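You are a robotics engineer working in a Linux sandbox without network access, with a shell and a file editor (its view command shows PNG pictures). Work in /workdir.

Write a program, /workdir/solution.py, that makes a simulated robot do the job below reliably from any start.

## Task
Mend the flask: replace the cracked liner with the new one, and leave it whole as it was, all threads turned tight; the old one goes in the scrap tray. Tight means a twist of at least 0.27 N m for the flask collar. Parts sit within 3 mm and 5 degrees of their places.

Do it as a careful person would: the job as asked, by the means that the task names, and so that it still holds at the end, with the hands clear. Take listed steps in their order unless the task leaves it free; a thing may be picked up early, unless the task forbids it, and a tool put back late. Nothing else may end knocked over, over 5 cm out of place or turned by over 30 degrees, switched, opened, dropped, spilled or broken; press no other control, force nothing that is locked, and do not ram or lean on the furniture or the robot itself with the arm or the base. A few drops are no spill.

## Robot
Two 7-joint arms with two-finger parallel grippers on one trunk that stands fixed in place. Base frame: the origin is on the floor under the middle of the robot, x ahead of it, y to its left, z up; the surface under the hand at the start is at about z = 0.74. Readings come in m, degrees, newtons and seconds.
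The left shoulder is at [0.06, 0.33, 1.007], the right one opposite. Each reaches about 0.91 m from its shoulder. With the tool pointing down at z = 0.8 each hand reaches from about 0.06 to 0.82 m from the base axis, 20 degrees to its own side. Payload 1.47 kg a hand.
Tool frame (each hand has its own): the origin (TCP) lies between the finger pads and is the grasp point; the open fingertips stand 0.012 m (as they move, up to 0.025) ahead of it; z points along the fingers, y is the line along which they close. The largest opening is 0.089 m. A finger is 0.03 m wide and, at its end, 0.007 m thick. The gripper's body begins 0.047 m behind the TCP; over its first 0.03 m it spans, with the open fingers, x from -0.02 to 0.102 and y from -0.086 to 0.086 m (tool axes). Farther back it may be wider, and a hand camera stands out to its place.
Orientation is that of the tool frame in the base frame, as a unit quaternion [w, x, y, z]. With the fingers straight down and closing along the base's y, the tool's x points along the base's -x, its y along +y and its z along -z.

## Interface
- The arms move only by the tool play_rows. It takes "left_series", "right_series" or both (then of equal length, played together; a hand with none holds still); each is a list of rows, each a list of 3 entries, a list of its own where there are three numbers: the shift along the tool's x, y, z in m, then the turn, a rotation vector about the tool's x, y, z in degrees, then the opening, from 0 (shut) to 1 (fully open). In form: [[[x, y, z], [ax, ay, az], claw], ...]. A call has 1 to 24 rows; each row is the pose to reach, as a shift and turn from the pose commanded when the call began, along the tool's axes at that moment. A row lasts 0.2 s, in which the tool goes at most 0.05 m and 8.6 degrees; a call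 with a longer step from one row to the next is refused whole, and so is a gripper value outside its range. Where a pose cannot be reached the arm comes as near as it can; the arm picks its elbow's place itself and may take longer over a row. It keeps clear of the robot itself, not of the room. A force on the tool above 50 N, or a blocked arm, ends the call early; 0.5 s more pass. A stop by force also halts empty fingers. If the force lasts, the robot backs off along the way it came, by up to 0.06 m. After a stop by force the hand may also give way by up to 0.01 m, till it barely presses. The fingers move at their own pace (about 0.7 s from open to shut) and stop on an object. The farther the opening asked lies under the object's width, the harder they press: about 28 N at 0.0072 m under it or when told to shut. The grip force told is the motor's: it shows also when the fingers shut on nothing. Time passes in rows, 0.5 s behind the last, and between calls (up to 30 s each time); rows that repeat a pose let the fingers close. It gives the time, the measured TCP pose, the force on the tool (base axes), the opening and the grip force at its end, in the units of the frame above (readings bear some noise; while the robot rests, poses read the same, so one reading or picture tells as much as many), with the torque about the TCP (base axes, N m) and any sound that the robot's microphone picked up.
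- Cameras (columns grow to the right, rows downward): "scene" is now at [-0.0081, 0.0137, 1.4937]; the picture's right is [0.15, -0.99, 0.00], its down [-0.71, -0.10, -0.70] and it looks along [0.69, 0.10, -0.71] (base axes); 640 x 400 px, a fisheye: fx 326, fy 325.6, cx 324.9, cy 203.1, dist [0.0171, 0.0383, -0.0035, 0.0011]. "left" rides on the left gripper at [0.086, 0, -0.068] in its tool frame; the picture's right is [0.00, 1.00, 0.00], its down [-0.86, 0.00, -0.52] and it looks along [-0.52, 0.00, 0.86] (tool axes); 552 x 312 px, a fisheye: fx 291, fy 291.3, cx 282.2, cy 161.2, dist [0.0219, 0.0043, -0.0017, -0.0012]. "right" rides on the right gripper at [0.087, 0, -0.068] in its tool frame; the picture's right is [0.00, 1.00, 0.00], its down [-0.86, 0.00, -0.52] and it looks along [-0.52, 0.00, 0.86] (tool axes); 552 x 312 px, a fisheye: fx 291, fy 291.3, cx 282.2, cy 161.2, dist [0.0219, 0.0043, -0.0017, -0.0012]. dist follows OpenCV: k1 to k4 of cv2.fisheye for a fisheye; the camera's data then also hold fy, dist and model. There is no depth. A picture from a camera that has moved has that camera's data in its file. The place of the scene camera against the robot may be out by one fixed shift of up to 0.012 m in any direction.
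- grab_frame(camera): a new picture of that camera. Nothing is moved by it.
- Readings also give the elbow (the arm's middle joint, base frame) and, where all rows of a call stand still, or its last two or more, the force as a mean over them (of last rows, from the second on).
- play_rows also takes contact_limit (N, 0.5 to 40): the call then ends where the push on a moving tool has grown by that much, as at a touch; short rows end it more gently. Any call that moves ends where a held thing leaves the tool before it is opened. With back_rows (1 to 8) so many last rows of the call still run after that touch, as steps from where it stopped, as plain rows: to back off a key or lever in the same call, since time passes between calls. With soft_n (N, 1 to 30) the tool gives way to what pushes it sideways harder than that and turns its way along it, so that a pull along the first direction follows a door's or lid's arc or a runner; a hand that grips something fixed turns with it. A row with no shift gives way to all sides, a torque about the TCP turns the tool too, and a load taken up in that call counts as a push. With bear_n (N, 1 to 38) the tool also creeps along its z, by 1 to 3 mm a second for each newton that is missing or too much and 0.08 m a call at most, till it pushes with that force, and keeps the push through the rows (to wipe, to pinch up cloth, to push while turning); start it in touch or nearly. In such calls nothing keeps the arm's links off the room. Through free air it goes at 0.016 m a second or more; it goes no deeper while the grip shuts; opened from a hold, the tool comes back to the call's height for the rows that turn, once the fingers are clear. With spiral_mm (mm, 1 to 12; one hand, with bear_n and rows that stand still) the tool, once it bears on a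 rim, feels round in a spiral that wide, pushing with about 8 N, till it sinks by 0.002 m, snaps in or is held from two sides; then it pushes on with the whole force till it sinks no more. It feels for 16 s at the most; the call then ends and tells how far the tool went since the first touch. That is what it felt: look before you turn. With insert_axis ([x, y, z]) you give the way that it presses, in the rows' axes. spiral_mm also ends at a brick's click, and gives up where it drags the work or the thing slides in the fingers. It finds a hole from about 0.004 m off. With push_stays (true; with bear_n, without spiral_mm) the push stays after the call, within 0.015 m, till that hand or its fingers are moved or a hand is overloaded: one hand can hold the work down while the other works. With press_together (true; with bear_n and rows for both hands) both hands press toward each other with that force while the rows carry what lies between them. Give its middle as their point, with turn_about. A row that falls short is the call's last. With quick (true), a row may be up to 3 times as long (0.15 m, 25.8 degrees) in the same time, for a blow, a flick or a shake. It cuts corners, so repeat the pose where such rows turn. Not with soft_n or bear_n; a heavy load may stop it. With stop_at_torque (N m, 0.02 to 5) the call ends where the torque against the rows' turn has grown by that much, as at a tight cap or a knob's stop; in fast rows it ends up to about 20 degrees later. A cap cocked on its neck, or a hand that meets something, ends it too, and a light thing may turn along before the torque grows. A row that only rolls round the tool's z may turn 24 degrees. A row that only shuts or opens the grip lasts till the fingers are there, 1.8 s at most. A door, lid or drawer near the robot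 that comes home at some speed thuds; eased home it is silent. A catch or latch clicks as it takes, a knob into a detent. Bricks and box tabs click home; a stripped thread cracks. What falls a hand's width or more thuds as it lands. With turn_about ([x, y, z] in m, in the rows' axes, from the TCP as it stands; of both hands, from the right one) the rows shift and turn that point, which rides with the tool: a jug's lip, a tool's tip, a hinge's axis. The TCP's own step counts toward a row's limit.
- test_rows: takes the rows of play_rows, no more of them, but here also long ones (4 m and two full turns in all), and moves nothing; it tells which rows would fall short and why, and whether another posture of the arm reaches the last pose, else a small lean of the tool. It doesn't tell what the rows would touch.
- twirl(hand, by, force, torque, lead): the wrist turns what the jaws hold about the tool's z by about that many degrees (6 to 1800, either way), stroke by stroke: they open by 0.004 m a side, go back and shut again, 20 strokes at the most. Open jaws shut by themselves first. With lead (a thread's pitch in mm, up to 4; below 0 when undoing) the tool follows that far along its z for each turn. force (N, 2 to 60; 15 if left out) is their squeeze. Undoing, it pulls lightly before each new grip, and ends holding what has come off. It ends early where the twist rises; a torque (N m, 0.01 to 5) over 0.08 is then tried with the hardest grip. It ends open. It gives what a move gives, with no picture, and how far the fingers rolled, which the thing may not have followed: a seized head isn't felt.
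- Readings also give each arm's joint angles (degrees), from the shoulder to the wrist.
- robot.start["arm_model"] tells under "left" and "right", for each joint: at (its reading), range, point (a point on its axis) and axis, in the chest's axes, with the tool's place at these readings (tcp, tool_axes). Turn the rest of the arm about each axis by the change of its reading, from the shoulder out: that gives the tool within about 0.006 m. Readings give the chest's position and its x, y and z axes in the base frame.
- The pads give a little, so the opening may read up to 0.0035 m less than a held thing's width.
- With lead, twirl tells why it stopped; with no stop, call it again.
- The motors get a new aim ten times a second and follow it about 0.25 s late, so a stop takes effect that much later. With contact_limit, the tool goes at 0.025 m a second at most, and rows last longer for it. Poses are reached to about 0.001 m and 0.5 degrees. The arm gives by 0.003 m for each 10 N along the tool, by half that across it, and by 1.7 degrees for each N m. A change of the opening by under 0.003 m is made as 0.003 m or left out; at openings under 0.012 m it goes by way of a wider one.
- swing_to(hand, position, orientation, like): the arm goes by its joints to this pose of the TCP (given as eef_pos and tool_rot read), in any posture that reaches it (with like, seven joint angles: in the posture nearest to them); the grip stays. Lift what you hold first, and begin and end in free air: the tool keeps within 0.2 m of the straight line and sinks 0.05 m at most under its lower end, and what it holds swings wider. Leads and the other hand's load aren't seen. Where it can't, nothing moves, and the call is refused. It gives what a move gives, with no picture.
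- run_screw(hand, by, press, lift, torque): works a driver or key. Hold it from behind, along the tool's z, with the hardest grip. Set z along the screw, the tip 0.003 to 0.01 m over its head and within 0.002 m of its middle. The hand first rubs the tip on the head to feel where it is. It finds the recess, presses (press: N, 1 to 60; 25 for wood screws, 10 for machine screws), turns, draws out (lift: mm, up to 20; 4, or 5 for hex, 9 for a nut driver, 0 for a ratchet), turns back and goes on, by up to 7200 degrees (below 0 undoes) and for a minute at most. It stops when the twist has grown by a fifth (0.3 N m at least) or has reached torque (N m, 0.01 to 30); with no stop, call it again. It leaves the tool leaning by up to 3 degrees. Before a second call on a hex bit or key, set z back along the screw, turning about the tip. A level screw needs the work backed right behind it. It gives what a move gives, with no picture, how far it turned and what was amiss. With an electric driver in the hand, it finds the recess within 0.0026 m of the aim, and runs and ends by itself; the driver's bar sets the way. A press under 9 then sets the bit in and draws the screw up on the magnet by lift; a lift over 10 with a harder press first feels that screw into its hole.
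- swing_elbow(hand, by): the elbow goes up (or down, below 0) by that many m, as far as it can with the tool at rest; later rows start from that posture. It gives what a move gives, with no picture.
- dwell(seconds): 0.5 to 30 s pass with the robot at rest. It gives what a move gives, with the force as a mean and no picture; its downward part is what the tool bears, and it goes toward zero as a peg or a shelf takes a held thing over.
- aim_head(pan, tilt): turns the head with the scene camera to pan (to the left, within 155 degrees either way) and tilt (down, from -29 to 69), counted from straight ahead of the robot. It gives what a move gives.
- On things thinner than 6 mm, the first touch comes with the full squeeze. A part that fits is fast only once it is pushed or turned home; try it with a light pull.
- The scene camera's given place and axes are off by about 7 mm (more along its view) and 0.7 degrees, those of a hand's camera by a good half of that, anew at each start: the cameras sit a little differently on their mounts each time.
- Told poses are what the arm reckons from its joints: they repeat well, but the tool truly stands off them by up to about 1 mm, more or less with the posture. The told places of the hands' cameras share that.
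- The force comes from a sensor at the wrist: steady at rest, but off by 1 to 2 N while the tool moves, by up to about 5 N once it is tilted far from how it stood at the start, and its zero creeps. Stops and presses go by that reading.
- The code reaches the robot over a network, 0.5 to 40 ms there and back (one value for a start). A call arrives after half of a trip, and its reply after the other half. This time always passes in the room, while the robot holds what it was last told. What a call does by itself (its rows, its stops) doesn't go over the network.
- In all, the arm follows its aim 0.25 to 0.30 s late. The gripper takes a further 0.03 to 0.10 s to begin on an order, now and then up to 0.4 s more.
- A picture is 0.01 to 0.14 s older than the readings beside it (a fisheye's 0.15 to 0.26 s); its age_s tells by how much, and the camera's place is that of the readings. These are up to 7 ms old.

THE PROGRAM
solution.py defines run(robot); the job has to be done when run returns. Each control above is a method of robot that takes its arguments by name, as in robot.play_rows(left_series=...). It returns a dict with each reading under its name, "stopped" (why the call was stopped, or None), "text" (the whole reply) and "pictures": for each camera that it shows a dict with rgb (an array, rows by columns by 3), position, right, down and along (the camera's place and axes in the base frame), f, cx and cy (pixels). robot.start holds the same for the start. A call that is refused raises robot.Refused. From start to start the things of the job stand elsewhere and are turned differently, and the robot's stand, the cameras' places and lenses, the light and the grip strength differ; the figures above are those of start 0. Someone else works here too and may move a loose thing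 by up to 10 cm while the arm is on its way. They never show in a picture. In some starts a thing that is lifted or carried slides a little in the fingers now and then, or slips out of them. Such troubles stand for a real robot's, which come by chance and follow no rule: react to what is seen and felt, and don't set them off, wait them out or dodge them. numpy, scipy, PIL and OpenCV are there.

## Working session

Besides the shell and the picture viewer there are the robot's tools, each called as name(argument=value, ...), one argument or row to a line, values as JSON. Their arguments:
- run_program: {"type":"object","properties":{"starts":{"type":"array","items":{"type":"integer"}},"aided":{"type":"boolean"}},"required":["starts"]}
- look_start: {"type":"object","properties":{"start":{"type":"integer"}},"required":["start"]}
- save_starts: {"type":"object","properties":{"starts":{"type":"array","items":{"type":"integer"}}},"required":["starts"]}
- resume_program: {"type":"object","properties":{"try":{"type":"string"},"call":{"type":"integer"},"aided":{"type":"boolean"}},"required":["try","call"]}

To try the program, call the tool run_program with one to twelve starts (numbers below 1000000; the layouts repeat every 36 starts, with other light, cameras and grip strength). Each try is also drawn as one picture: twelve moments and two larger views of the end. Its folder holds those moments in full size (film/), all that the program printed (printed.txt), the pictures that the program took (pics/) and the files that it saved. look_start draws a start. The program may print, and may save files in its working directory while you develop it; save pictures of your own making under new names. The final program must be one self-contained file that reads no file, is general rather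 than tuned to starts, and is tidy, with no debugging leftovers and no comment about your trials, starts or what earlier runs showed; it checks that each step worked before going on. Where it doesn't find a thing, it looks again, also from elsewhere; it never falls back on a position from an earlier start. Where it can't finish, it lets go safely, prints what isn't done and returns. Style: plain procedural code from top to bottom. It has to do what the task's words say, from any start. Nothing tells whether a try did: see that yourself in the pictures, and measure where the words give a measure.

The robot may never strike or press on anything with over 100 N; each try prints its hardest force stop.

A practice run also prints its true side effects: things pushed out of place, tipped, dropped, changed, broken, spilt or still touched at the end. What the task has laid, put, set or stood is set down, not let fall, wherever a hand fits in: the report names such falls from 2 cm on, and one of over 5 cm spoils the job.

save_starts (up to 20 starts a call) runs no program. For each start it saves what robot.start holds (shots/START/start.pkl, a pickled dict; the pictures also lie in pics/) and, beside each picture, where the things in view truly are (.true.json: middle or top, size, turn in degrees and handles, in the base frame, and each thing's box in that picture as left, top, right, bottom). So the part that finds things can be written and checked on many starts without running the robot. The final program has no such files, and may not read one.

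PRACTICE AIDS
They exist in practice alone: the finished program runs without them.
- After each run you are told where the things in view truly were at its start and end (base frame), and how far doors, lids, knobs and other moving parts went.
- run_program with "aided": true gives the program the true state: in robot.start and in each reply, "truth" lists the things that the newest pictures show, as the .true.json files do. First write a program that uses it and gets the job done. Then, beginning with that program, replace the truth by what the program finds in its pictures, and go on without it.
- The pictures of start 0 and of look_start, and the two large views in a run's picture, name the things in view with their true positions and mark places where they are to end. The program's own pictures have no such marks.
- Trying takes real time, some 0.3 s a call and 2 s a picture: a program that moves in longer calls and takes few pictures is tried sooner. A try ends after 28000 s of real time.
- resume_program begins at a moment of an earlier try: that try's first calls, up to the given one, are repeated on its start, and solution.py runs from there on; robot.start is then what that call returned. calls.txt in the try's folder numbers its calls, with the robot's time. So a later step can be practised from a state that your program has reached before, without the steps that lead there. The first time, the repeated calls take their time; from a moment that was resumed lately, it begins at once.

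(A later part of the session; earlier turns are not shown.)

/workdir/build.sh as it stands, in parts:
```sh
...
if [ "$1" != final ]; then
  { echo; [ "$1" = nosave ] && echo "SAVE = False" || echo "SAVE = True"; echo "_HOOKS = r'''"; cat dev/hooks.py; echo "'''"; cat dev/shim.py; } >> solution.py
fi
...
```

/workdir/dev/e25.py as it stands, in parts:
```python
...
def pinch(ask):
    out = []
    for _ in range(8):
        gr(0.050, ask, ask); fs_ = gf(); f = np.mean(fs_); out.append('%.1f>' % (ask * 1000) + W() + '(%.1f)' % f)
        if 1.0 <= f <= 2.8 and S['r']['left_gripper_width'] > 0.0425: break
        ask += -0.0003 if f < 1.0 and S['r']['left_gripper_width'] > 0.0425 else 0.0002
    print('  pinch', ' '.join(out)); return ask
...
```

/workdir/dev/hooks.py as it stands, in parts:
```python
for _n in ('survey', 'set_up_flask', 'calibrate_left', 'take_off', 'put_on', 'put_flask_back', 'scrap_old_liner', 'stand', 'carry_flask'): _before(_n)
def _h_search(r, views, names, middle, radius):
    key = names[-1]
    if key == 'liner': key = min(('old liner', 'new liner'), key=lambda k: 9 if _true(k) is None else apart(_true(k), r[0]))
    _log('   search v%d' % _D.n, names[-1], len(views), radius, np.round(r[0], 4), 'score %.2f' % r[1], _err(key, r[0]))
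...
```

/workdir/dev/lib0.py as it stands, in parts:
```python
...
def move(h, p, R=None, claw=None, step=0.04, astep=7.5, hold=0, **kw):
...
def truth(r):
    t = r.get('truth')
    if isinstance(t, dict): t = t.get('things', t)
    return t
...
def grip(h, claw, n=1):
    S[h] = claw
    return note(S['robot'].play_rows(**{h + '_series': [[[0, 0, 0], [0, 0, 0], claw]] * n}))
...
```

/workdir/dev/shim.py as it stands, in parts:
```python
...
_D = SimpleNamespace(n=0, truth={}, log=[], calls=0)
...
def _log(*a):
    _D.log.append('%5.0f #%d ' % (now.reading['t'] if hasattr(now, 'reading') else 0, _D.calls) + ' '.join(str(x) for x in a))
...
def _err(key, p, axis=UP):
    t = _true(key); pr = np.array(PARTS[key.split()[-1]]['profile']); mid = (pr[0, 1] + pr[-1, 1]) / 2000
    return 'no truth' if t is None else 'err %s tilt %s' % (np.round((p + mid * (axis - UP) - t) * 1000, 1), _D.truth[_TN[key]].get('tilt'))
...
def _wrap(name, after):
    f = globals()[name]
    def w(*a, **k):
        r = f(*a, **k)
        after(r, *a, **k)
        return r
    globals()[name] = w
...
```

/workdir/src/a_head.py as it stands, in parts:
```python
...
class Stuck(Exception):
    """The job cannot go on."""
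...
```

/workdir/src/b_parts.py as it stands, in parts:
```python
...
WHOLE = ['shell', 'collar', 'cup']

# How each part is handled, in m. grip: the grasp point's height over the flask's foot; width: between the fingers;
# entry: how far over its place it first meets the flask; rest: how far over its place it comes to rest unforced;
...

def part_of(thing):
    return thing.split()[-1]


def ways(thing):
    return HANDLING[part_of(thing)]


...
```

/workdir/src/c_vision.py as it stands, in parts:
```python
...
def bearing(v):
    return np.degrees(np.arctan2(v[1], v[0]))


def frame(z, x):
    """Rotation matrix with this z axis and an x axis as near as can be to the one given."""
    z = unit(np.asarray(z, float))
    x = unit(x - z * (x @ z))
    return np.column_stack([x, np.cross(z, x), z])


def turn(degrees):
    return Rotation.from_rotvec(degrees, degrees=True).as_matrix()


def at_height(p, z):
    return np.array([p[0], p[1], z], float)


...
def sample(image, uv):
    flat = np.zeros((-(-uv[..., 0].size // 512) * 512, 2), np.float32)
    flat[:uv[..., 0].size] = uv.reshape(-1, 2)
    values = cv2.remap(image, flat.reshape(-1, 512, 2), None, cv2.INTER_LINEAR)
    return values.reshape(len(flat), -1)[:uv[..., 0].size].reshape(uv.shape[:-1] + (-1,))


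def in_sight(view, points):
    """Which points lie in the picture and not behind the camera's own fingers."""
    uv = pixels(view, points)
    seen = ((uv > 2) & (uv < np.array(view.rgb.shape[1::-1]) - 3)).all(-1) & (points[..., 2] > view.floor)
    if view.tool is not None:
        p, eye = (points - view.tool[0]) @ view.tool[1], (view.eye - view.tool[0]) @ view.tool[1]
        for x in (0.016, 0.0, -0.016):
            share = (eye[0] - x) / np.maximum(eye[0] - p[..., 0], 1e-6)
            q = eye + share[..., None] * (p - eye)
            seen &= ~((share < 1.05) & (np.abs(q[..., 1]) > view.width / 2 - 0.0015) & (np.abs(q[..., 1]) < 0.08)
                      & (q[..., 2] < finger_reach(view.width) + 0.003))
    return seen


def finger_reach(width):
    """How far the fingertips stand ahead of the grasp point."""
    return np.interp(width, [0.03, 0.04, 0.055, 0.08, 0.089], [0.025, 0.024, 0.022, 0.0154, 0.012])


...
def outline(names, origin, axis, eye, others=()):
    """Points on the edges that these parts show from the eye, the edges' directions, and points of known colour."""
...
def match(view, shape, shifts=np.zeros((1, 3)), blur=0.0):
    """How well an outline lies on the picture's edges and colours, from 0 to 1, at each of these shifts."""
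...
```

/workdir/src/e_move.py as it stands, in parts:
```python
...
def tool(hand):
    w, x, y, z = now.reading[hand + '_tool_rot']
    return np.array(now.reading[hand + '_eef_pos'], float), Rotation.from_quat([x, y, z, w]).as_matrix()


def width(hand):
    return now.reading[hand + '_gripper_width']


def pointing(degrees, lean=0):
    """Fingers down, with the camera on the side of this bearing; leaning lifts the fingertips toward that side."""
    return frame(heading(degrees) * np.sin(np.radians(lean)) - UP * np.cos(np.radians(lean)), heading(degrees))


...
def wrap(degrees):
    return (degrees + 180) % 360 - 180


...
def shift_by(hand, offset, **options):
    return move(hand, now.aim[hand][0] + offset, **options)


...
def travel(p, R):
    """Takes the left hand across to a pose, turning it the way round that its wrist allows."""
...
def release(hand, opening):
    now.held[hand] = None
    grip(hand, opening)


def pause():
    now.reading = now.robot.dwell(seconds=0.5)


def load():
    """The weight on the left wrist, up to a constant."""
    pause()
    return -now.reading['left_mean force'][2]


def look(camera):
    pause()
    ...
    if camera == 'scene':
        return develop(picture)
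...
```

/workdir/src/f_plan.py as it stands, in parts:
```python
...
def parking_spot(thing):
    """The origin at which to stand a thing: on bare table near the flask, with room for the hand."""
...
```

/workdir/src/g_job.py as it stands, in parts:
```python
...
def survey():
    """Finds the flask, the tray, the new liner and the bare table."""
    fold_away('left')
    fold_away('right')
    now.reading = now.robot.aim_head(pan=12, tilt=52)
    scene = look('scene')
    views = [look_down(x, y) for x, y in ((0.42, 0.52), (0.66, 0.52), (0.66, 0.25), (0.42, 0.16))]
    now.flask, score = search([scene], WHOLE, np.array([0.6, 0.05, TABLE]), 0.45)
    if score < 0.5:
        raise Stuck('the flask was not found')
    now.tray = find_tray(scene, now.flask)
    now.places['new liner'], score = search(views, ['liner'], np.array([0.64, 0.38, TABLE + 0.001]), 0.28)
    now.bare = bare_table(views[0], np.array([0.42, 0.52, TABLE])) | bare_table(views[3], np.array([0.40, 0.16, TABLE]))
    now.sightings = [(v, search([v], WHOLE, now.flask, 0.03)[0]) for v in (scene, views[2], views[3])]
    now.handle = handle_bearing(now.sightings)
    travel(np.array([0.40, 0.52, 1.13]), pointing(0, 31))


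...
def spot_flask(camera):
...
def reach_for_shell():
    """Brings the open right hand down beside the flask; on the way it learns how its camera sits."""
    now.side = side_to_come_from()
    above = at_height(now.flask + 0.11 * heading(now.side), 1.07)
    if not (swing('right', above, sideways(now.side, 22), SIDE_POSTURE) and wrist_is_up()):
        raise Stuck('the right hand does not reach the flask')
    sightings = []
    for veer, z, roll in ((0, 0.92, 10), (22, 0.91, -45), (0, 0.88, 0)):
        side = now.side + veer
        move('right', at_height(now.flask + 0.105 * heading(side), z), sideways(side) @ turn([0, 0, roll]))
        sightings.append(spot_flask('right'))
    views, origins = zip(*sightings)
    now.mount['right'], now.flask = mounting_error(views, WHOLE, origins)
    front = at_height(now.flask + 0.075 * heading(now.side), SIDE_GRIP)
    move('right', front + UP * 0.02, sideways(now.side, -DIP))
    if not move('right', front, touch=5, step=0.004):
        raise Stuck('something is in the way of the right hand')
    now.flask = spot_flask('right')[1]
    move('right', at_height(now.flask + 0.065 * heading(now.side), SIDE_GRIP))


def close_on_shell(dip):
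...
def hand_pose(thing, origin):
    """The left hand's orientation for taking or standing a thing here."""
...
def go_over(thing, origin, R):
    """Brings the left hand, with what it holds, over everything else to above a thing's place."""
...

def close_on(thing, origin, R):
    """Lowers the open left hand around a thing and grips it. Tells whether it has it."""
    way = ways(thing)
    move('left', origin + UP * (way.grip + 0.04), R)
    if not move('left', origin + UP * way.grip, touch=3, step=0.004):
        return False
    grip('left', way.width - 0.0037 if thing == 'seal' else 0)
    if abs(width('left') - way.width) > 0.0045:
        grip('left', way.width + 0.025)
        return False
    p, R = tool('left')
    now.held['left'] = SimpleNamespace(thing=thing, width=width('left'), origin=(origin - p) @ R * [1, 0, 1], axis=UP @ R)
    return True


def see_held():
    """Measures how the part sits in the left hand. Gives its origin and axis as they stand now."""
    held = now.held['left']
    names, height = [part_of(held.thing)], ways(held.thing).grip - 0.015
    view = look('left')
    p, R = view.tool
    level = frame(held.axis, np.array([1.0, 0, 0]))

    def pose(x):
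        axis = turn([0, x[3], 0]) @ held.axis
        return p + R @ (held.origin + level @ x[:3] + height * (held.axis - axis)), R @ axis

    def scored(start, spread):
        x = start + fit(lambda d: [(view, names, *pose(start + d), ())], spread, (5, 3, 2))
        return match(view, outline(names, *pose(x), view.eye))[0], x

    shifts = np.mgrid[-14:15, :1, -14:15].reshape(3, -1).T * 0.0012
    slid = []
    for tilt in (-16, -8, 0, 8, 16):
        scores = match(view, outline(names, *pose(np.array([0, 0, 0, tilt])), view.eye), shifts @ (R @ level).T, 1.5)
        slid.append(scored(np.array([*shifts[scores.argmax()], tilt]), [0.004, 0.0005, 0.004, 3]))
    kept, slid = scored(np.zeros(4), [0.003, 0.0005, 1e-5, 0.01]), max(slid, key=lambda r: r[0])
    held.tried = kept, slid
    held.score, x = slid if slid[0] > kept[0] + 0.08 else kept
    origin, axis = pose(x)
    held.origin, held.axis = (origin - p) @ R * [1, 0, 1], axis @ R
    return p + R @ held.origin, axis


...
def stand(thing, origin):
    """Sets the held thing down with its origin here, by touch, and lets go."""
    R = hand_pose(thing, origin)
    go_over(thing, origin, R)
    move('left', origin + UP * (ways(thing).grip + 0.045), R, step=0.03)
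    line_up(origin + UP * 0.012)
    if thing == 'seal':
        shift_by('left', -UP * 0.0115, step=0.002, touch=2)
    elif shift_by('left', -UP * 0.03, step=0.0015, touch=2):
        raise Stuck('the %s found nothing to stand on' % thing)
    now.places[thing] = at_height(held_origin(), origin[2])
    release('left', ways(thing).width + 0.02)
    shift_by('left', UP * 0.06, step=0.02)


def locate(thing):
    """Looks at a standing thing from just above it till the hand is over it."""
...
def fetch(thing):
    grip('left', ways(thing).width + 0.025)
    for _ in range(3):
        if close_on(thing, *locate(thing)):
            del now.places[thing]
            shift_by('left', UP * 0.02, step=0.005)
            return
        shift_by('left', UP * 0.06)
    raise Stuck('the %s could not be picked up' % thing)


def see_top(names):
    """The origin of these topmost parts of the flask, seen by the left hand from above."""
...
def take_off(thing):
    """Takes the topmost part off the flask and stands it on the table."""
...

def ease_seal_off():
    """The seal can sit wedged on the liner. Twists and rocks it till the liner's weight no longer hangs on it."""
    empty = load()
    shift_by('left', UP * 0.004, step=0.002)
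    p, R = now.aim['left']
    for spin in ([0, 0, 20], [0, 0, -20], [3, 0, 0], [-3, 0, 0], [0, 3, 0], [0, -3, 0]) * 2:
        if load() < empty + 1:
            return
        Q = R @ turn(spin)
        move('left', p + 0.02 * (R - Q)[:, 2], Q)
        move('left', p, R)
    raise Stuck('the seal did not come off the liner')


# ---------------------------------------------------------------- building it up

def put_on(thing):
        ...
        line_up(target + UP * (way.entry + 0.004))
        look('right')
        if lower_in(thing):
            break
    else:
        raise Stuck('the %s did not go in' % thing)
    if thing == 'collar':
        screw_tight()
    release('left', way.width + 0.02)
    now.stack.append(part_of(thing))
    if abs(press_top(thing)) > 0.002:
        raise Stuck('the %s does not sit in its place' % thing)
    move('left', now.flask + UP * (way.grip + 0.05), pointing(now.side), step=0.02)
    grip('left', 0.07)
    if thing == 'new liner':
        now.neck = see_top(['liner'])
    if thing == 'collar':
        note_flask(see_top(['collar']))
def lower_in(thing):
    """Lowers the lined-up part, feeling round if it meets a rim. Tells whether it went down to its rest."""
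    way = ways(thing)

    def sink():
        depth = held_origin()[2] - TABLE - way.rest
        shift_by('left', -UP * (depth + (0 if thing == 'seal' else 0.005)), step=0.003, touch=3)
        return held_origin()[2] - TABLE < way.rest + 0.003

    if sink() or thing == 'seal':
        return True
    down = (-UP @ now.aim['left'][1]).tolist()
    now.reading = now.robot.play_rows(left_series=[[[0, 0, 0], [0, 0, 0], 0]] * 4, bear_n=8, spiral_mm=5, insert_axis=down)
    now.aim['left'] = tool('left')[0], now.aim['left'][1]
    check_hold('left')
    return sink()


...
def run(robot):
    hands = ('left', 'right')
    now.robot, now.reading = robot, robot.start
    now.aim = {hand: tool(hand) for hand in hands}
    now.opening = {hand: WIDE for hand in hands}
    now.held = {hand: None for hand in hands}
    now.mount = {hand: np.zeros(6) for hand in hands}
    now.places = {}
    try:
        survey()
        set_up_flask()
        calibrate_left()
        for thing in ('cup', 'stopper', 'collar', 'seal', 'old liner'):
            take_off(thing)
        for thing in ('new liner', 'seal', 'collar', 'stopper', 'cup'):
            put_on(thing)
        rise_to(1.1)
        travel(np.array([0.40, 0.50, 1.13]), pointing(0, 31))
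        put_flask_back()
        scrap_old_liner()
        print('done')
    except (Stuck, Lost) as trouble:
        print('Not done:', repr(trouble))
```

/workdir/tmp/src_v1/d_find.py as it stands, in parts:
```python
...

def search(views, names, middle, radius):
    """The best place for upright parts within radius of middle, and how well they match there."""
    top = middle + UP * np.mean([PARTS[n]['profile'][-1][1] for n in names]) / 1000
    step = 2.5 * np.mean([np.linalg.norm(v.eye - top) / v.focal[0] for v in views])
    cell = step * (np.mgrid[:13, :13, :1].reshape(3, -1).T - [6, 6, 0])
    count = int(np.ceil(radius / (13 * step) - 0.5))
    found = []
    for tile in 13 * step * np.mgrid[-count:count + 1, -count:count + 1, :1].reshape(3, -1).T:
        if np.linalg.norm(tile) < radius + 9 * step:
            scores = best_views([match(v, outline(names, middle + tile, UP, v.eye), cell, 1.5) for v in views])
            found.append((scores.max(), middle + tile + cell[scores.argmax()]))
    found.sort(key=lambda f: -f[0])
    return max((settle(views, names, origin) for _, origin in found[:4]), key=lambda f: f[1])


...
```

resume_program(
  try="024_start2",
  call=130,
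  aided=true,
)

```text
start 2: the program ran to its end; ended at 578 s after 228 calls; force stops 0; side effects: wj shell is still touched; wj liner cracked is still touched; picture: runs/035_start2/film.png
truly, at the start (base frame, m): flask shell middle [0.654, 0.138, 0.808], turned -61.0 degrees; new liner middle [0.608, 0.406, 0.838], turned 52.0 degrees; flask cup middle [0.664, 0.118, 0.939], turned -61.0 degrees; flask collar middle [0.664, 0.118, 0.898], turned -61.0 degrees; scrap tray top [0.667, -0.138, 0.744], turned -75.0 degrees; soap bar middle [0.44, -0.26, 0.751], turned -97.0 degrees
truly, at the end (base frame, m): flask shell middle [0.423, 0.096, 0.808], turned -52.0 degrees; new liner middle [0.608, 0.406, 0.838], turned 52.0 degrees; neck seal middle [0.436, 0.077, 0.904], turned -43.0 degrees; stopper middle [0.565, 0.221, 0.759], turned 29.0 degrees; flask cup middle [0.347, 0.247, 0.763], turned 175.0 degrees; flask collar middle [0.395, 0.352, 0.776], turned 179.0 degrees; cracked liner middle [0.436, 0.078, 0.837], turned -51.0 degrees; scrap tray top [0.667, -0.138, 0.744], turned -75.0 degrees; scrap tray middle [0.667, -0.138, 0.755], turned -75.0 degrees; soap bar middle [0.44, -0.26, 0.751], turned -97.0 degrees; flask board middle [0.606, 0.41, 0.754], turned -88.0 degrees
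ol changed
table touch 14.1/0.1 0.7652 0.2
STOP stopped in row 12 (left hand): the force on the tool changed
table touch 22.7/0.0 0.7652 0.1
STOP stopped in row 13 (left hand): the force on the tool changed
table touch 36.8/0.2 0.7643 0.6
in [0.5564, 0.0581, 0.7728] 22.7/0.0 [0.569, 0.05, 0.746] y-52.0 t0 [0.74, 0.752]
shut 10.9/28.2 [0.13, -0.42, 0.35] [0.57, 0.049, 0.746] y-54.0 t0 [0.74, 0.752]
lift 10.9/27.7 [0.57, 0.05, 0.763] y-54.0 t0 [0.757, 0.769]
shaken 10.2/28.1 [0.57, 0.05, 0.763] y-54.0 t0 [0.757, 0.769] in hand [-0.0002 -0.016   0.0268]
above 10.2/27.5 [0.438, 0.079, 0.945] y-54.0 t0 [0.939, 0.951] [0.437, 0.08, 0.837]
STOP stopped in row 13 (left hand): the force on the tool changed
  down 0 0 10.2/27.8 0.9509 [0.01, -0.52, 0.23] [0.437, 0.08, 0.924] y-54.0 t1 [0.918, 0.931]
above 10.2/28.0 [0.437, 0.08, 0.942] y-53.0 t0 [0.936, 0.948] [0.436, 0.08, 0.837]
STOP stopped in row 15 (left hand): the force on the tool changed
  down 0.001 0 10.2/27.7 0.951 [0.37, -0.33, -0.09] [0.436, 0.079, 0.924] y-54.0 t0 [0.918, 0.93]
above 10.2/28.2 [0.435, 0.078, 0.942] y-54.0 t1 [0.936, 0.948] [0.436, 0.08, 0.837]
STOP stopped in row 14 (left hand): the force on the tool changed
  down 0 0.001 10.2/27.7 0.9511 [0.13, -0.54, 0.4] [0.435, 0.08, 0.924] y-54.0 t1 [0.918, 0.931]
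above 10.2/27.9 [0.434, 0.08, 0.942] y-54.0 t0 [0.936, 0.948] [0.436, 0.079, 0.837]
STOP stopped in row 13 (left hand): the force on the tool changed
  down -0.002 0 10.2/28.0 0.9511 [-0.08, -0.59, -0.06] [0.438, 0.081, 0.924] y-53.0 t1 [0.918, 0.931]
above 10.2/28.3 [0.438, 0.081, 0.943] y-53.0 t0 [0.937, 0.949] [0.436, 0.079, 0.837]
STOP stopped in row 12 (left hand): the force on the tool changed
  down 0 -0.002 10.2/28.4 0.9511 [-0.23, -0.42, 0.47] [0.438, 0.078, 0.924] y-53.0 t0 [0.918, 0.93]
above 10.2/28.1 [0.438, 0.079, 0.942] y-53.0 t0 [0.936, 0.948] [0.436, 0.079, 0.837]
STOP stopped in row 6 (left hand): the force on the tool changed 
  down 0.003 0 10.2/27.7 0.959 [0.05, -0.61, -0.32] [0.435, 0.076, 0.932] y-53.0 t1 [0.926, 0.938]
above 10.2/28.4 [0.434, 0.076, 0.942] y-53.0 t0 [0.936, 0.948] [0.436, 0.079, 0.837]
STOP stopped in row 14 (left hand): the force on the tool changed
  down 0 0 10.2/27.5 0.951 [-0.13, -0.4, -0.04] [0.436, 0.079, 0.924] y-53.0 t0 [0.918, 0.93]
released [0.436, 0.077, 0.904] y-43.0 t2 [0.897, 0.911] 239, -0.3709, 1.138]
chest position: [-0.0, -0.0, 1.0069]
chest axes: [[1.0, 0.0, 0.0], [0.0, 1.0, 0.0], [0.0, 0.0, 1.0]]
head pan, tilt: [12.0, 52.0]
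```

```bash
cd /workdir; grep -v STOP runs/035_start2/printed.txt | head -16 | cut -c1-200; python3 tmp/mont.py tmp/m.png 3 1.15 runs/035_start2/{w0,w1,w2,h0,d0,rel}.png
```

```text
[(0.0429, -8.5)]
firm 42.9/27.8
  pinch 42.4>42.9/2.3(2.0)
load -0.5800000000000001
off 42.2/0.8 [0.437, 0.08, 0.947] y-52.0 t1 [0.941, 0.954]
carried 42.2/1.5 [0.569, 0.049, 0.763] y-53.0 t0 [0.757, 0.769]
parked [0.57, 0.049, 0.746] y-52.0 t0 [0.74, 0.752]
table 42.6 ['42.9/1.1', '42.9/1.3 z1.0', '42.9/0.9 z1.0', '42.9/0.4 z1.0'] [0.571, 0.05, 0.759] y-52.0 t0 [0.753, 0.765]
table 42.3 ['42.9/0.1', '42.9/0.7 z0.0', '42.9/0.3 z-0.3', '42.9/0.4 z-0.3'] [0.569, 0.049, 0.758] y-52.0 t1 [0.751, 0.764]
table 42.0 ['42.2/1.7', '42.2/1.8 z-3.0', '41.6/0.0 z-12.0', '41.6/0.1 z-12.0'] [0.57, 0.049, 0.746] y-52.0 t0 [0.74, 0.752]
table 41.7 ['42.2/0.4', '42.2/0.7 z-2.7', '41.6/0.1 z-12.0', '41.6/0.1 z-12.0'] [0.57, 0.049, 0.746] y-52.0 t0 [0.74, 0.752]
table 41.3 ['40.0/1.6', '42.2/0.0 z-12.0', '42.2/0.0 z-12.0', '42.2/0.1 z-12.0'] [0.57, 0.049, 0.746] y-52.0 t0 [0.74, 0.752]
table 40.0 ['40.0/0.1', '40.3/0.5 z-5.3', '40.3/1.1 z-5.3', '40.3/1.4 z-5.3'] [0.57, 0.05, 0.753] y-52.0 t0 [0.746, 0.759]
table 36.0 ['36.8/2.2', '35.5/0.0 z-12.0', '35.5/0.1 z-12.0', '35.5/0.0 z-12.0'] [0.569, 0.05, 0.746] y-52.0 t0 [0.74, 0.752]
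table touch 0.0/22.6 0.7643 0.1
table touch 14.1/0.1 0.7652 0.2
```

View /workdir/tmp/m.png

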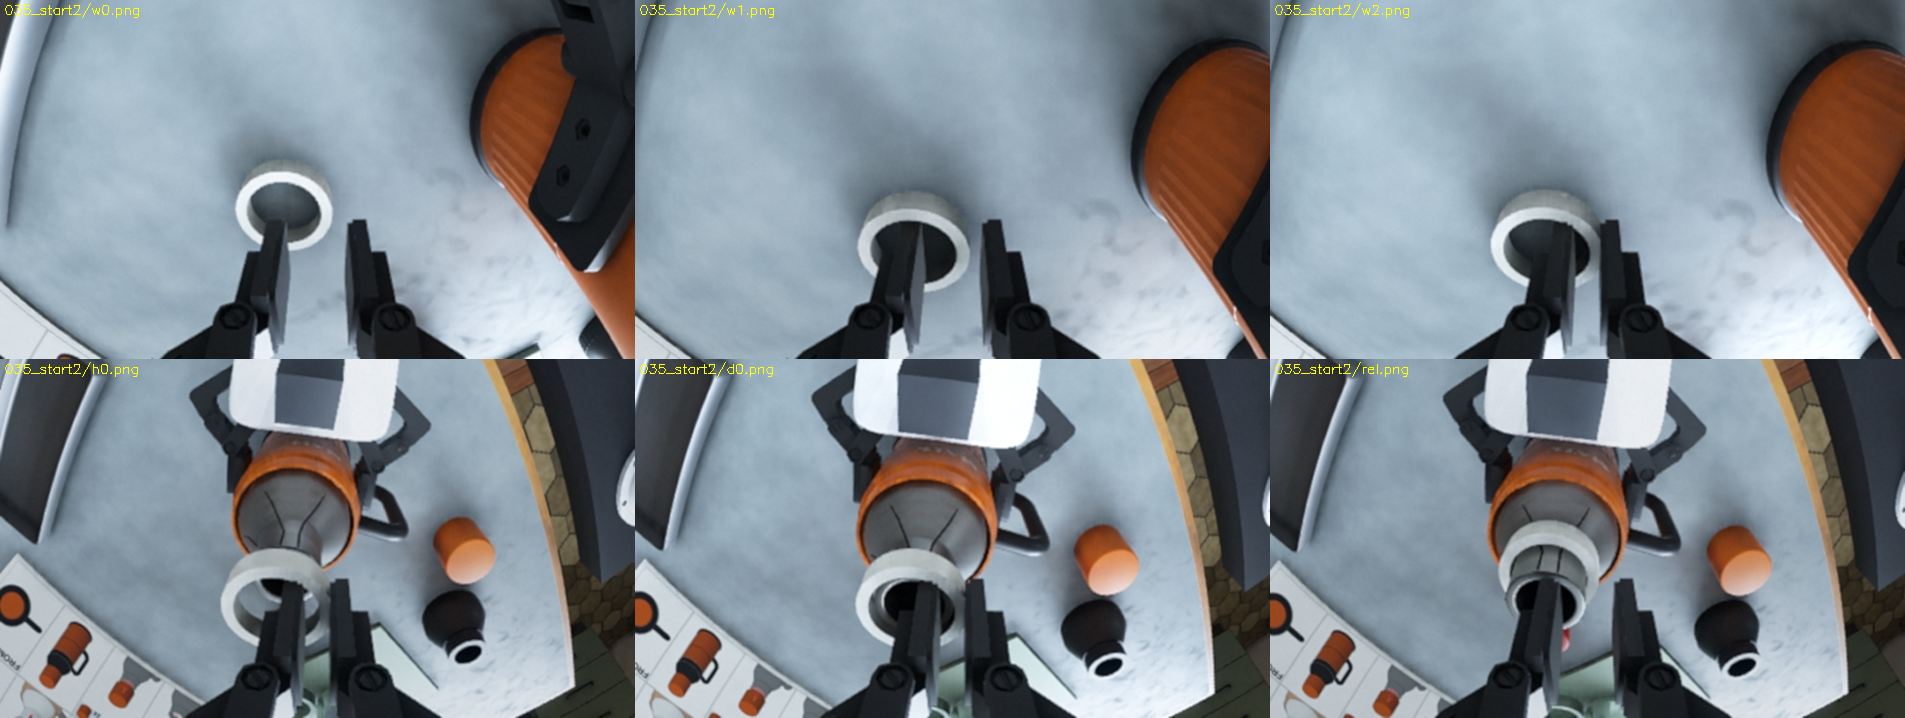

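```bash
cd /workdir
python3 - <<'EOF'
import re
def sub(f, a, b, n=1):
    s = open(f).read(); assert s.count(a) >= 1, (f, a); open(f, 'w').write(s.replace(a, b) if n == 0 else s.replace(a, b, n))
B, C, D, G = 'src/b_parts.py', 'src/c_vision.py', 'src/d_find.py', 'src/g_job.py'
s = open(B).read(); i = s.index('# How each part is handled'); j = s.index('def part_of')
open(B, 'w').write(s[:i] + '''# How each part is handled, in m. grip: the grasp point's height over the flask's foot; beside: its distance from the
# part's axis (the seal is taken by its wall); gape and width: the opening before and after gripping; entry: how far
# over its place the part first meets the flask; rest: how far over its place the hand can lower it unforced;
# span and push: the opening and the force (N) with which the fingertips press on its top.
HANDLING = {
    'cup': SimpleNamespace(grip=0.209, beside=0, gape=0.081, width=0.0558, entry=0.037, rest=0, span=0, push=8),
    'stopper': SimpleNamespace(grip=0.2205, beside=0, gape=0.064, width=0.0392, entry=0.021, rest=0.007, span=0, push=30),
    'collar': SimpleNamespace(grip=0.202, beside=0, gape=0.073, width=0.048, entry=0.066, rest=0.01, span=0.033, push=3),
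    'seal': SimpleNamespace(grip=0.1915, beside=0.015, gape=0.023, width=0.0107, entry=0.03, rest=0.02, span=0.039, push=3),
    'liner': SimpleNamespace(grip=0.191, beside=0, gape=0.058, width=0.0329, entry=0.129, rest=0, span=0.022, push=3),
}
PINCH = 0.180                             # the grasp point's height for pinching the seal off the liner's neck


''' + s[j:])
sub(C, "-(-uv[..., 0].size // 512) * 512", "uv[..., 0].size // 512 * 512 + 512")
sub(C, """            seen &= ~((share < 1.05) & (np.abs(q[..., 1]) > view.width / 2 - 0.0015) & (np.abs(q[..., 1]) < 0.08)
                      & (q[..., 2] < finger_reach(view.width) + 0.003))
""", """            out, back = np.abs(q[..., 1]) - view.width / 2, finger_reach(view.width) - q[..., 2]
            thickness = np.interp(back, [0.009, 0.011, 0.025, 0.045], [0.010, 0.017, 0.02, 0.06])
            seen &= ~((share < 1.05) & (out > -0.0015) & (out < thickness) & (back > -0.003))
""")
sub(C, "[0.03, 0.04, 0.055, 0.08, 0.089], [0.025, 0.024, 0.022, 0.0154, 0.012]", "[0, 0.014, 0.025, 0.037, 0.055, 0.08, 0.089], [0.0243, 0.0252, 0.0252, 0.0243, 0.022, 0.0154, 0.012]")
sub(D, '''def search(views, names, middle, radius):
    """The best place for upright parts within radius of middle, and how well they match there."""''', '''def search(views, names, middle, radius, taken=()):
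    """The best place for upright parts within radius of middle, but for those taken, and how well they match there."""''')
sub(D, """            found.append((scores.max()""", """            for place in taken:
                scores[np.linalg.norm((middle + tile + cell - place)[:, :2], axis=1) < 0.06] = -1
            found.append((scores.max()""")
sub(G, "np.array([0.64, 0.38, TABLE + 0.001]), 0.28)", "np.array([0.64, 0.38, TABLE + 0.001]), 0.28, [now.flask])")
sub(G, """    now.flask = spot_flask('right')[1]


def set_up_flask""", """    now.flask = search([look('right')], WHOLE, now.flask, 0.005)[0]


def set_up_flask""")
s = open(G).read(); i = s.index('def close_on(thing'); j = s.index('def see_held')
open(G, 'w').write(s[:i] + '''def close_on(thing, origin, R):
    """Lowers the open left hand around a thing and grips it. Tells whether it has it."""
    way = ways(thing)
    at = origin + UP * way.grip + way.beside * R[:, 1]
    move('left', at + UP * 0.04, R)
    if not move('left', at, touch=3, step=0.004):
        return False
    grip('left', 0)
    if abs(width('left') - way.width) > 0.0045:
        grip('left', way.gape)
        return False
    p, R = tool('left')
    inside = (origin - p) @ R * [1, 0, 1] - [0, 0.0214 - width('left') / 2 if way.beside else 0, 0]
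    now.held['left'] = SimpleNamespace(thing=thing, width=width('left'), origin=inside, axis=UP @ R)
    return True


''' + s[j:])
sub(G, "    level = frame(held.axis, np.array([1.0, 0, 0]))\n", "    level, across = frame(held.axis, np.array([1.0, 0, 0])), 0.001 if ways(held.thing).beside else 0.0005\n")
sub(G, "[0.004, 0.0005, 0.004, 3]", "[0.004, across, 0.004, 3]")
sub(G, "[0.003, 0.0005, 1e-5, 0.01]", "[0.003, across, 1e-5, 0.01]")
sub(G, "    held.origin, held.axis = (origin - p) @ R * [1, 0, 1], axis @ R", "    held.origin, held.axis = (origin - p) @ R * [1, ways(held.thing).beside > 0, 1], axis @ R")
sub(G, """    if thing == 'seal':
        shift_by('left', -UP * 0.0115, step=0.002, touch=2)
    elif shift_by(""", """    if shift_by(""")
sub(G, "    release('left', ways(thing).width + 0.02)\n    shift_by('left', UP * 0.06, step=0.02)", "    release('left', ways(thing).gape)\n    shift_by('left', UP * 0.06, step=0.02)")
sub(G, "    grip('left', ways(thing).width + 0.025)\n    for _ in range(3):\n        if close_on(thing, *locate(thing)):", "    for _ in range(3):\n        grip('left', max(ways(thing).gape, 0.06))\n        origin, R = locate(thing)\n        grip('left', ways(thing).gape)\n        if close_on(thing, origin, R):")
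sub(G, "    grip('left', way.width + 0.025)\n    go_over(thing, now.flask, R)", "    grip('left', way.gape)\n    go_over(thing, now.flask, R)")
sub(G, "    if thing == 'seal':\n        ease_seal_off()\n", "")
s = open(G).read(); i = s.index('def ease_seal_off'); j = s.index('# ---------------------------------------------------------------- building')
open(G, 'w').write(s[:i] + '''def find_flats(at, R):
    """The seal is not quite round. Gives the orientation in which it is narrowest and so cannot turn in a pinch."""
    rolls, widths = np.arange(-15, 16, 6), []
    for roll in rolls:
        move('left', at, R @ turn([0, 0, roll]))
        grip('left', 0)
        widths.append(width('left'))
        grip('left', 0.052)
    if not 0.040 < np.median(widths) < 0.048:
        raise Stuck('the seal is not on the neck')
    flats = np.arange(-18, 18, 0.25)
    shapes = np.cos(np.radians((rolls - flats[:, None]) % 36 - 18))
    return R @ turn([0, 0, flats[np.std(widths - 0.045 * shapes, axis=1).argmin()]])


def loosen_seal(at, R):
    """The seal can sit wedged on the liner. Rocks and twists it till the liner's weight no longer hangs on it."""
    grip('left', 0)
    across, empty = width('left'), load()
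    move('left', at + UP * 0.004, step=0.002)
    for spin in ([3, 0, 0], [-3, 0, 0], [0, 3, 0], [0, -3, 0], [0, 0, 20], [0, 0, -20]) * 2:
        if load() < empty + 1:
            move('left', at + UP * 0.001)
            grip('left', 0.052)
            move('left', at)
            return across
        Q = R @ turn(spin)
        move('left', at + UP * 0.004 + 0.02 * (R - Q)[:, 2], Q)
        move('left', at + UP * 0.004, R)
    raise Stuck('the seal did not come off the liner')


def squeeze():
    """The left grip's force, as a mean of several readings."""
    forces = []
    for _ in range(3):
        pause()
        forces.append(now.reading['left_gripper_force'])
    return np.mean(forces)


def pinch_seal(at, R):
    """Lifts the seal to the top of the neck in a pinch that holds it and is too light to squash it."""
    across = loosen_seal(at, R)
    ask = across - 0.0004
    for _ in range(25):
        grip('left', ask)
        force = squeeze()
        if 0.55 < force < 2.0:
            empty = load()
            move('left', at + UP * 0.005, step=0.002)
            wedged = load() > empty + 1
            if not wedged:
                move('left', at + UP * 0.026, step=0.003)
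                force = squeeze() if width('left') > across - 0.0005 else np.inf
                if force > 0.35 and width('left') > across - 0.0005 and seal_is_up(at + UP * (0.026 - PINCH)):
                    return
            move('left', at, step=0.004, touch=3)
            grip('left', 0.052)
            move('left', at)
            if wedged:
                loosen_seal(at, R)
        grip('left', 0.052)
        ask = np.clip(ask + (0.0001 if force > 1.5 else -0.0001), across - 0.001, across)
    raise Stuck('the seal could not be lifted')


def seal_is_up(origin):
    view = look('left')
    heights = np.arange(-0.03, 0.004, 0.001)
    scores = match(view, outline(['seal'], origin, UP, view.eye), heights[:, None] * UP, 1.0)
    return heights[scores.argmax()] > -0.004


def take_seal_off():
    """Takes the seal off the liner and lays it on the table."""
    R = pointing(now.side)
    grip('left', 0.068)
    go_over('seal', now.flask, R)
    move('left', now.flask + UP * (PINCH + 0.05))
    at = see_top(['liner', 'seal']) + UP * PINCH
    if not move('left', at, touch=3, step=0.004):
        raise Stuck('something is in the way over the seal')
    R = find_flats(at, R)
    move('left', at, R)
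    spot = parking_spot('seal')
    pinch_seal(at, R)
    move('left', at + UP * 0.045, step=0.006)
    Q = hand_pose('seal', spot)
    travel(at_height(spot, at[2] + 0.045), Q)
    move('left', at_height(spot, TABLE + 0.04), step=0.03)
    move('left', at_height(spot, TABLE + 0.0245), step=0.003, touch=2)
    grip('left', 0.06)
    shift_by('left', UP * 0.06, step=0.02)
    now.stack.remove('seal')
    now.places['seal'] = spot


''' + s[j:])
sub(G, """        if thing == 'seal':
            grip('left', way.width - 0.0002)
""", "")
sub(G, "    release('left', way.width + 0.02)\n    now.stack.append", "    release('left', way.gape)\n    now.stack.append")
sub(G, "(depth + (0 if thing == 'seal' else 0.005))", "(depth + 0.005)")
sub(G, """    if sink() or thing == 'seal':
        return True
""", """    if sink():
        return True
    if thing == 'seal':
        return False
""")
sub(G, """        for thing in ('cup', 'stopper', 'collar', 'seal', 'old liner'):
            take_off(thing)
""", """        for thing in ('cup', 'stopper', 'collar'):
            take_off(thing)
        take_seal_off()
        take_off('old liner')
""")
H = 'dev/hooks.py'
sub(H, "'take_off', ", "'take_off', 'take_seal_off', ")
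sub(H, "def _h_search(r, views, names, middle, radius):", "def _h_search(r, views, names, middle, radius, *a):")
open(H, 'a').write("""_wrap('squeeze', lambda r: _log('   squeeze %.2f ask %.1f w %.1f z %.4f' % (r, now.opening['left'] * 1000, width('left') * 1000, tool('left')[0][2])))
_wrap('seal_is_up', lambda r, o: _log('   seal_is_up', r, _err('seal', o)))
_wrap('loosen_seal', lambda r, *a: _log('   loosen', r))
_wrap('find_flats', lambda r, at, R: _log('   flats', round(wrap(bearing(r[:, 0]) - bearing(R[:, 0])), 1), 'rel', round((bearing(r[:, 0]) - _D.truth.get('neck seal', {}).get('yaw', 0)) % 36, 1)))
""")
EOF
grep -n "see_top" dev/hooks.py; ./build.sh dev
```

```text
12:_wrap('see_top', lambda r, n: _log('   see_top v%d' % _D.n, n, 'shift', np.round((r - now.flask) * 1000, 1), _err('new liner' if n == ['liner'] else n[0], r)))
1261 solution.py
```

run_program(
  starts=[2,3,4,6],
  aided=true,
)

```text
start 2: the program ran to its end; ended at 288 s after 125 calls; force stops 0; side effects: wj shell is still touched; picture: runs/036_start2/film.png
truly, at the start (base frame, m): flask shell middle [0.654, 0.138, 0.808], turned -61.0 degrees; new liner middle [0.608, 0.406, 0.838], turned 52.0 degrees; flask cup middle [0.664, 0.118, 0.939], turned -61.0 degrees; flask collar middle [0.664, 0.118, 0.898], turned -61.0 degrees; scrap tray top [0.667, -0.138, 0.744], turned -75.0 degrees; soap bar middle [0.44, -0.26, 0.751], turned -97.0 degrees
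truly, at the end (base frame, m): flask shell middle [0.423, 0.096, 0.808], turned -53.0 degrees; new liner middle [0.608, 0.406, 0.838], turned 52.0 degrees; neck seal middle [0.436, 0.079, 0.903], turned -53.0 degrees; stopper middle [0.563, 0.222, 0.759], turned -12.0 degrees; flask cup middle [0.348, 0.247, 0.763], turned 174.0 degrees; flask collar middle [0.396, 0.351, 0.776], turned 0.0 degrees; cracked liner middle [0.436, 0.079, 0.837], turned -53.0 degrees; scrap tray top [0.667, -0.138, 0.744], turned -75.0 degrees; scrap tray middle [0.667, -0.138, 0.755], turned -75.0 degrees; soap bar middle [0.44, -0.26, 0.751], turned -97.0 degrees; flask board middle [0.606, 0.41, 0.754], turned -88.0 degrees
                                                                ~^^^^^^^^^
  File "solution.py", line 1039, in take_seal_off
    at = see_top(['liner', 'seal']) + UP * PINCH
         ~~~~~~~^^^^^^^^^^^^^^^^^^^
  File "solution.py", line 1248, in w
    after(r, *a, **k)
    ~~~~~^^^^^^^^^^^^
  File "<string>", line 13, in <lambda>
  File "solution.py", line 1219, in _err
    t = _true(key); pr = np.array(PARTS[key.split()[-1]]['profile']); mid = (pr[0, 1] + pr[-1, 1]) / 2000
  File "solution.py", line 1213, in _true
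    t = _D.truth.get(_TN[key])
                     ~~~^^^^^
KeyError: 'liner'

start 3: the program ran to its end; ended at 284 s after 125 calls; force stops 0; side effects: wj shell is still touched; picture: runs/036_start3/film.png
truly, at the start (base frame, m): flask shell middle [0.6, 0.036, 0.808], turned -151.0 degrees; new liner middle [0.687, 0.377, 0.838], turned -154.0 degrees; flask cup middle [0.581, 0.026, 0.939], turned -151.0 degrees; flask collar middle [0.581, 0.026, 0.898], turned -151.0 degrees; scrap tray top [0.577, -0.194, 0.744], turned -97.0 degrees; soap bar middle [0.39, -0.31, 0.751], turned -97.0 degrees
truly, at the end (base frame, m): flask shell middle [0.451, 0.09, 0.808], turned -140.0 degrees; new liner middle [0.687, 0.377, 0.838], turned -154.0 degrees; neck seal middle [0.434, 0.076, 0.903], turned -141.0 degrees; stopper middle [0.621, 0.127, 0.759], turned -38.0 degrees; flask cup middle [0.371, 0.257, 0.763], turned 5.0 degrees; flask collar middle [0.34, 0.368, 0.776], turned -47.0 degrees; cracked liner middle [0.434, 0.076, 0.837], turned -141.0 degrees; scrap tray top [0.577, -0.194, 0.744], turned -97.0 degrees; flask board middle [0.571, 0.344, 0.754], turned -88.0 degrees; scrap tray middle [0.577, -0.194, 0.755], turned -97.0 degrees; soap bar middle [0.39, -0.31, 0.751], turned -97.0 degrees; mate flask leaflet middle [0.87, 0.033, 0.873], turned -97.0 degrees
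                                                                ~^^^^^^^^^
  File "solution.py", line 1039, in take_seal_off
    at = see_top(['liner', 'seal']) + UP * PINCH
         ~~~~~~~^^^^^^^^^^^^^^^^^^^
  File "solution.py", line 1248, in w
    after(r, *a, **k)
    ~~~~~^^^^^^^^^^^^
  File "<string>", line 13, in <lambda>
  File "solution.py", line 1219, in _err
    t = _true(key); pr = np.array(PARTS[key.split()[-1]]['profile']); mid = (pr[0, 1] + pr[-1, 1]) / 2000
  File "solution.py", line 1213, in _true
    t = _D.truth.get(_TN[key])
                     ~~~^^^^^
KeyError: 'liner'

start 4: the program ran to its end; ended at 313 s after 126 calls; force stops 0; side effects: wj shell is still touched; picture: runs/036_start4/film.png
truly, at the start (base frame, m): flask shell middle [0.629, 0.249, 0.808], turned -126.0 degrees; new liner middle [0.816, 0.528, 0.838], turned -114.0 degrees; flask cup middle [0.616, 0.232, 0.939], turned -126.0 degrees; flask collar middle [0.616, 0.232, 0.898], turned -126.0 degrees; scrap tray top [0.587, 0.036, 0.744], turned -75.0 degrees; soap bar middle [0.49, -0.16, 0.751], turned -97.0 degrees; scrap tray middle [0.587, 0.036, 0.755], turned -75.0 degrees
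truly, at the end (base frame, m): flask shell middle [0.398, 0.138, 0.808], turned -119.0 degrees; new liner middle [0.816, 0.528, 0.838], turned -114.0 degrees; neck seal middle [0.387, 0.12, 0.903], turned -119.0 degrees; stopper middle [0.379, 0.314, 0.759], turned 145.0 degrees; flask cup middle [0.475, 0.288, 0.763], turned 62.0 degrees; flask collar middle [0.446, -0.29, 0.776], turned 97.0 degrees; cracked liner middle [0.387, 0.119, 0.837], turned -119.0 degrees; scrap tray top [0.587, 0.036, 0.744], turned -75.0 degrees; scrap tray middle [0.587, 0.036, 0.755], turned -75.0 degrees; soap bar middle [0.49, -0.16, 0.751], turned -97.0 degrees
                                                                ~^^^^^^^^^
  File "solution.py", line 1039, in take_seal_off
    at = see_top(['liner', 'seal']) + UP * PINCH
         ~~~~~~~^^^^^^^^^^^^^^^^^^^
  File "solution.py", line 1248, in w
    after(r, *a, **k)
    ~~~~~^^^^^^^^^^^^
  File "<string>", line 13, in <lambda>
  File "solution.py", line 1219, in _err
    t = _true(key); pr = np.array(PARTS[key.split()[-1]]['profile']); mid = (pr[0, 1] + pr[-1, 1]) / 2000
  File "solution.py", line 1213, in _true
    t = _D.truth.get(_TN[key])
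                     ~~~^^^^^
KeyError: 'liner'

start 6: the program ran to its end; ended at 284 s after 125 calls; force stops 0; side effects: wj shell is still touched; picture: runs/036_start6/film.png
truly, at the start (base frame, m): flask shell middle [0.534, 0.023, 0.808], turned -32.0 degrees; new liner middle [0.669, 0.311, 0.838], turned -155.0 degrees; flask cup middle [0.553, 0.011, 0.939], turned -32.0 degrees; flask collar middle [0.553, 0.011, 0.898], turned -32.0 degrees; scrap tray top [0.568, -0.153, 0.744], turned -77.0 degrees; soap bar middle [0.39, -0.36, 0.751], turned -97.0 degrees; scrap tray middle [0.568, -0.153, 0.755], turned -77.0 degrees
truly, at the end (base frame, m): flask shell middle [0.404, 0.093, 0.808], turned -40.0 degrees; new liner middle [0.669, 0.311, 0.838], turned -155.0 degrees; neck seal middle [0.42, 0.08, 0.903], turned -40.0 degrees; stopper middle [0.612, 0.104, 0.759], turned -31.0 degrees; flask cup middle [0.33, 0.248, 0.763], turned 174.0 degrees; flask collar middle [0.37, 0.383, 0.776], turned 63.0 degrees; cracked liner middle [0.42, 0.08, 0.837], turned -40.0 degrees; scrap tray top [0.568, -0.153, 0.744], turned -77.0 degrees; flask board middle [0.57, 0.255, 0.754], turned -79.0 degrees; scrap tray middle [0.568, -0.153, 0.755], turned -77.0 degrees; soap bar middle [0.39, -0.36, 0.751], turned -97.0 degrees; mate flask leaflet middle [0.875, 0.034, 0.873], turned -97.0 degrees
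                                                                ~^^^^^^^^^
  File "solution.py", line 1039, in take_seal_off
    at = see_top(['liner', 'seal']) + UP * PINCH
         ~~~~~~~^^^^^^^^^^^^^^^^^^^
  File "solution.py", line 1248, in w
    after(r, *a, **k)
    ~~~~~^^^^^^^^^^^^
  File "<string>", line 13, in <lambda>
  File "solution.py", line 1219, in _err
    t = _true(key); pr = np.array(PARTS[key.split()[-1]]['profile']); mid = (pr[0, 1] + pr[-1, 1]) / 2000
  File "solution.py", line 1213, in _true
    t = _D.truth.get(_TN[key])
                     ~~~^^^^^
KeyError: 'liner'
```

```bash
cd /workdir; grep -v '^  \|^Trace\|^KeyE' runs/036_start4/log.txt | cut -c1-210 | tail -42; tail -3 runs/036_start4/calls.txt | cut -c1-200; grep -c . runs/036_start4/calls.txt; grep -c grab runs/036_start4/calls.txt
```

```text
124 312.5 s play_rows
125 313.5 s dwell
126 313.5 s grab_frame
126
21
```

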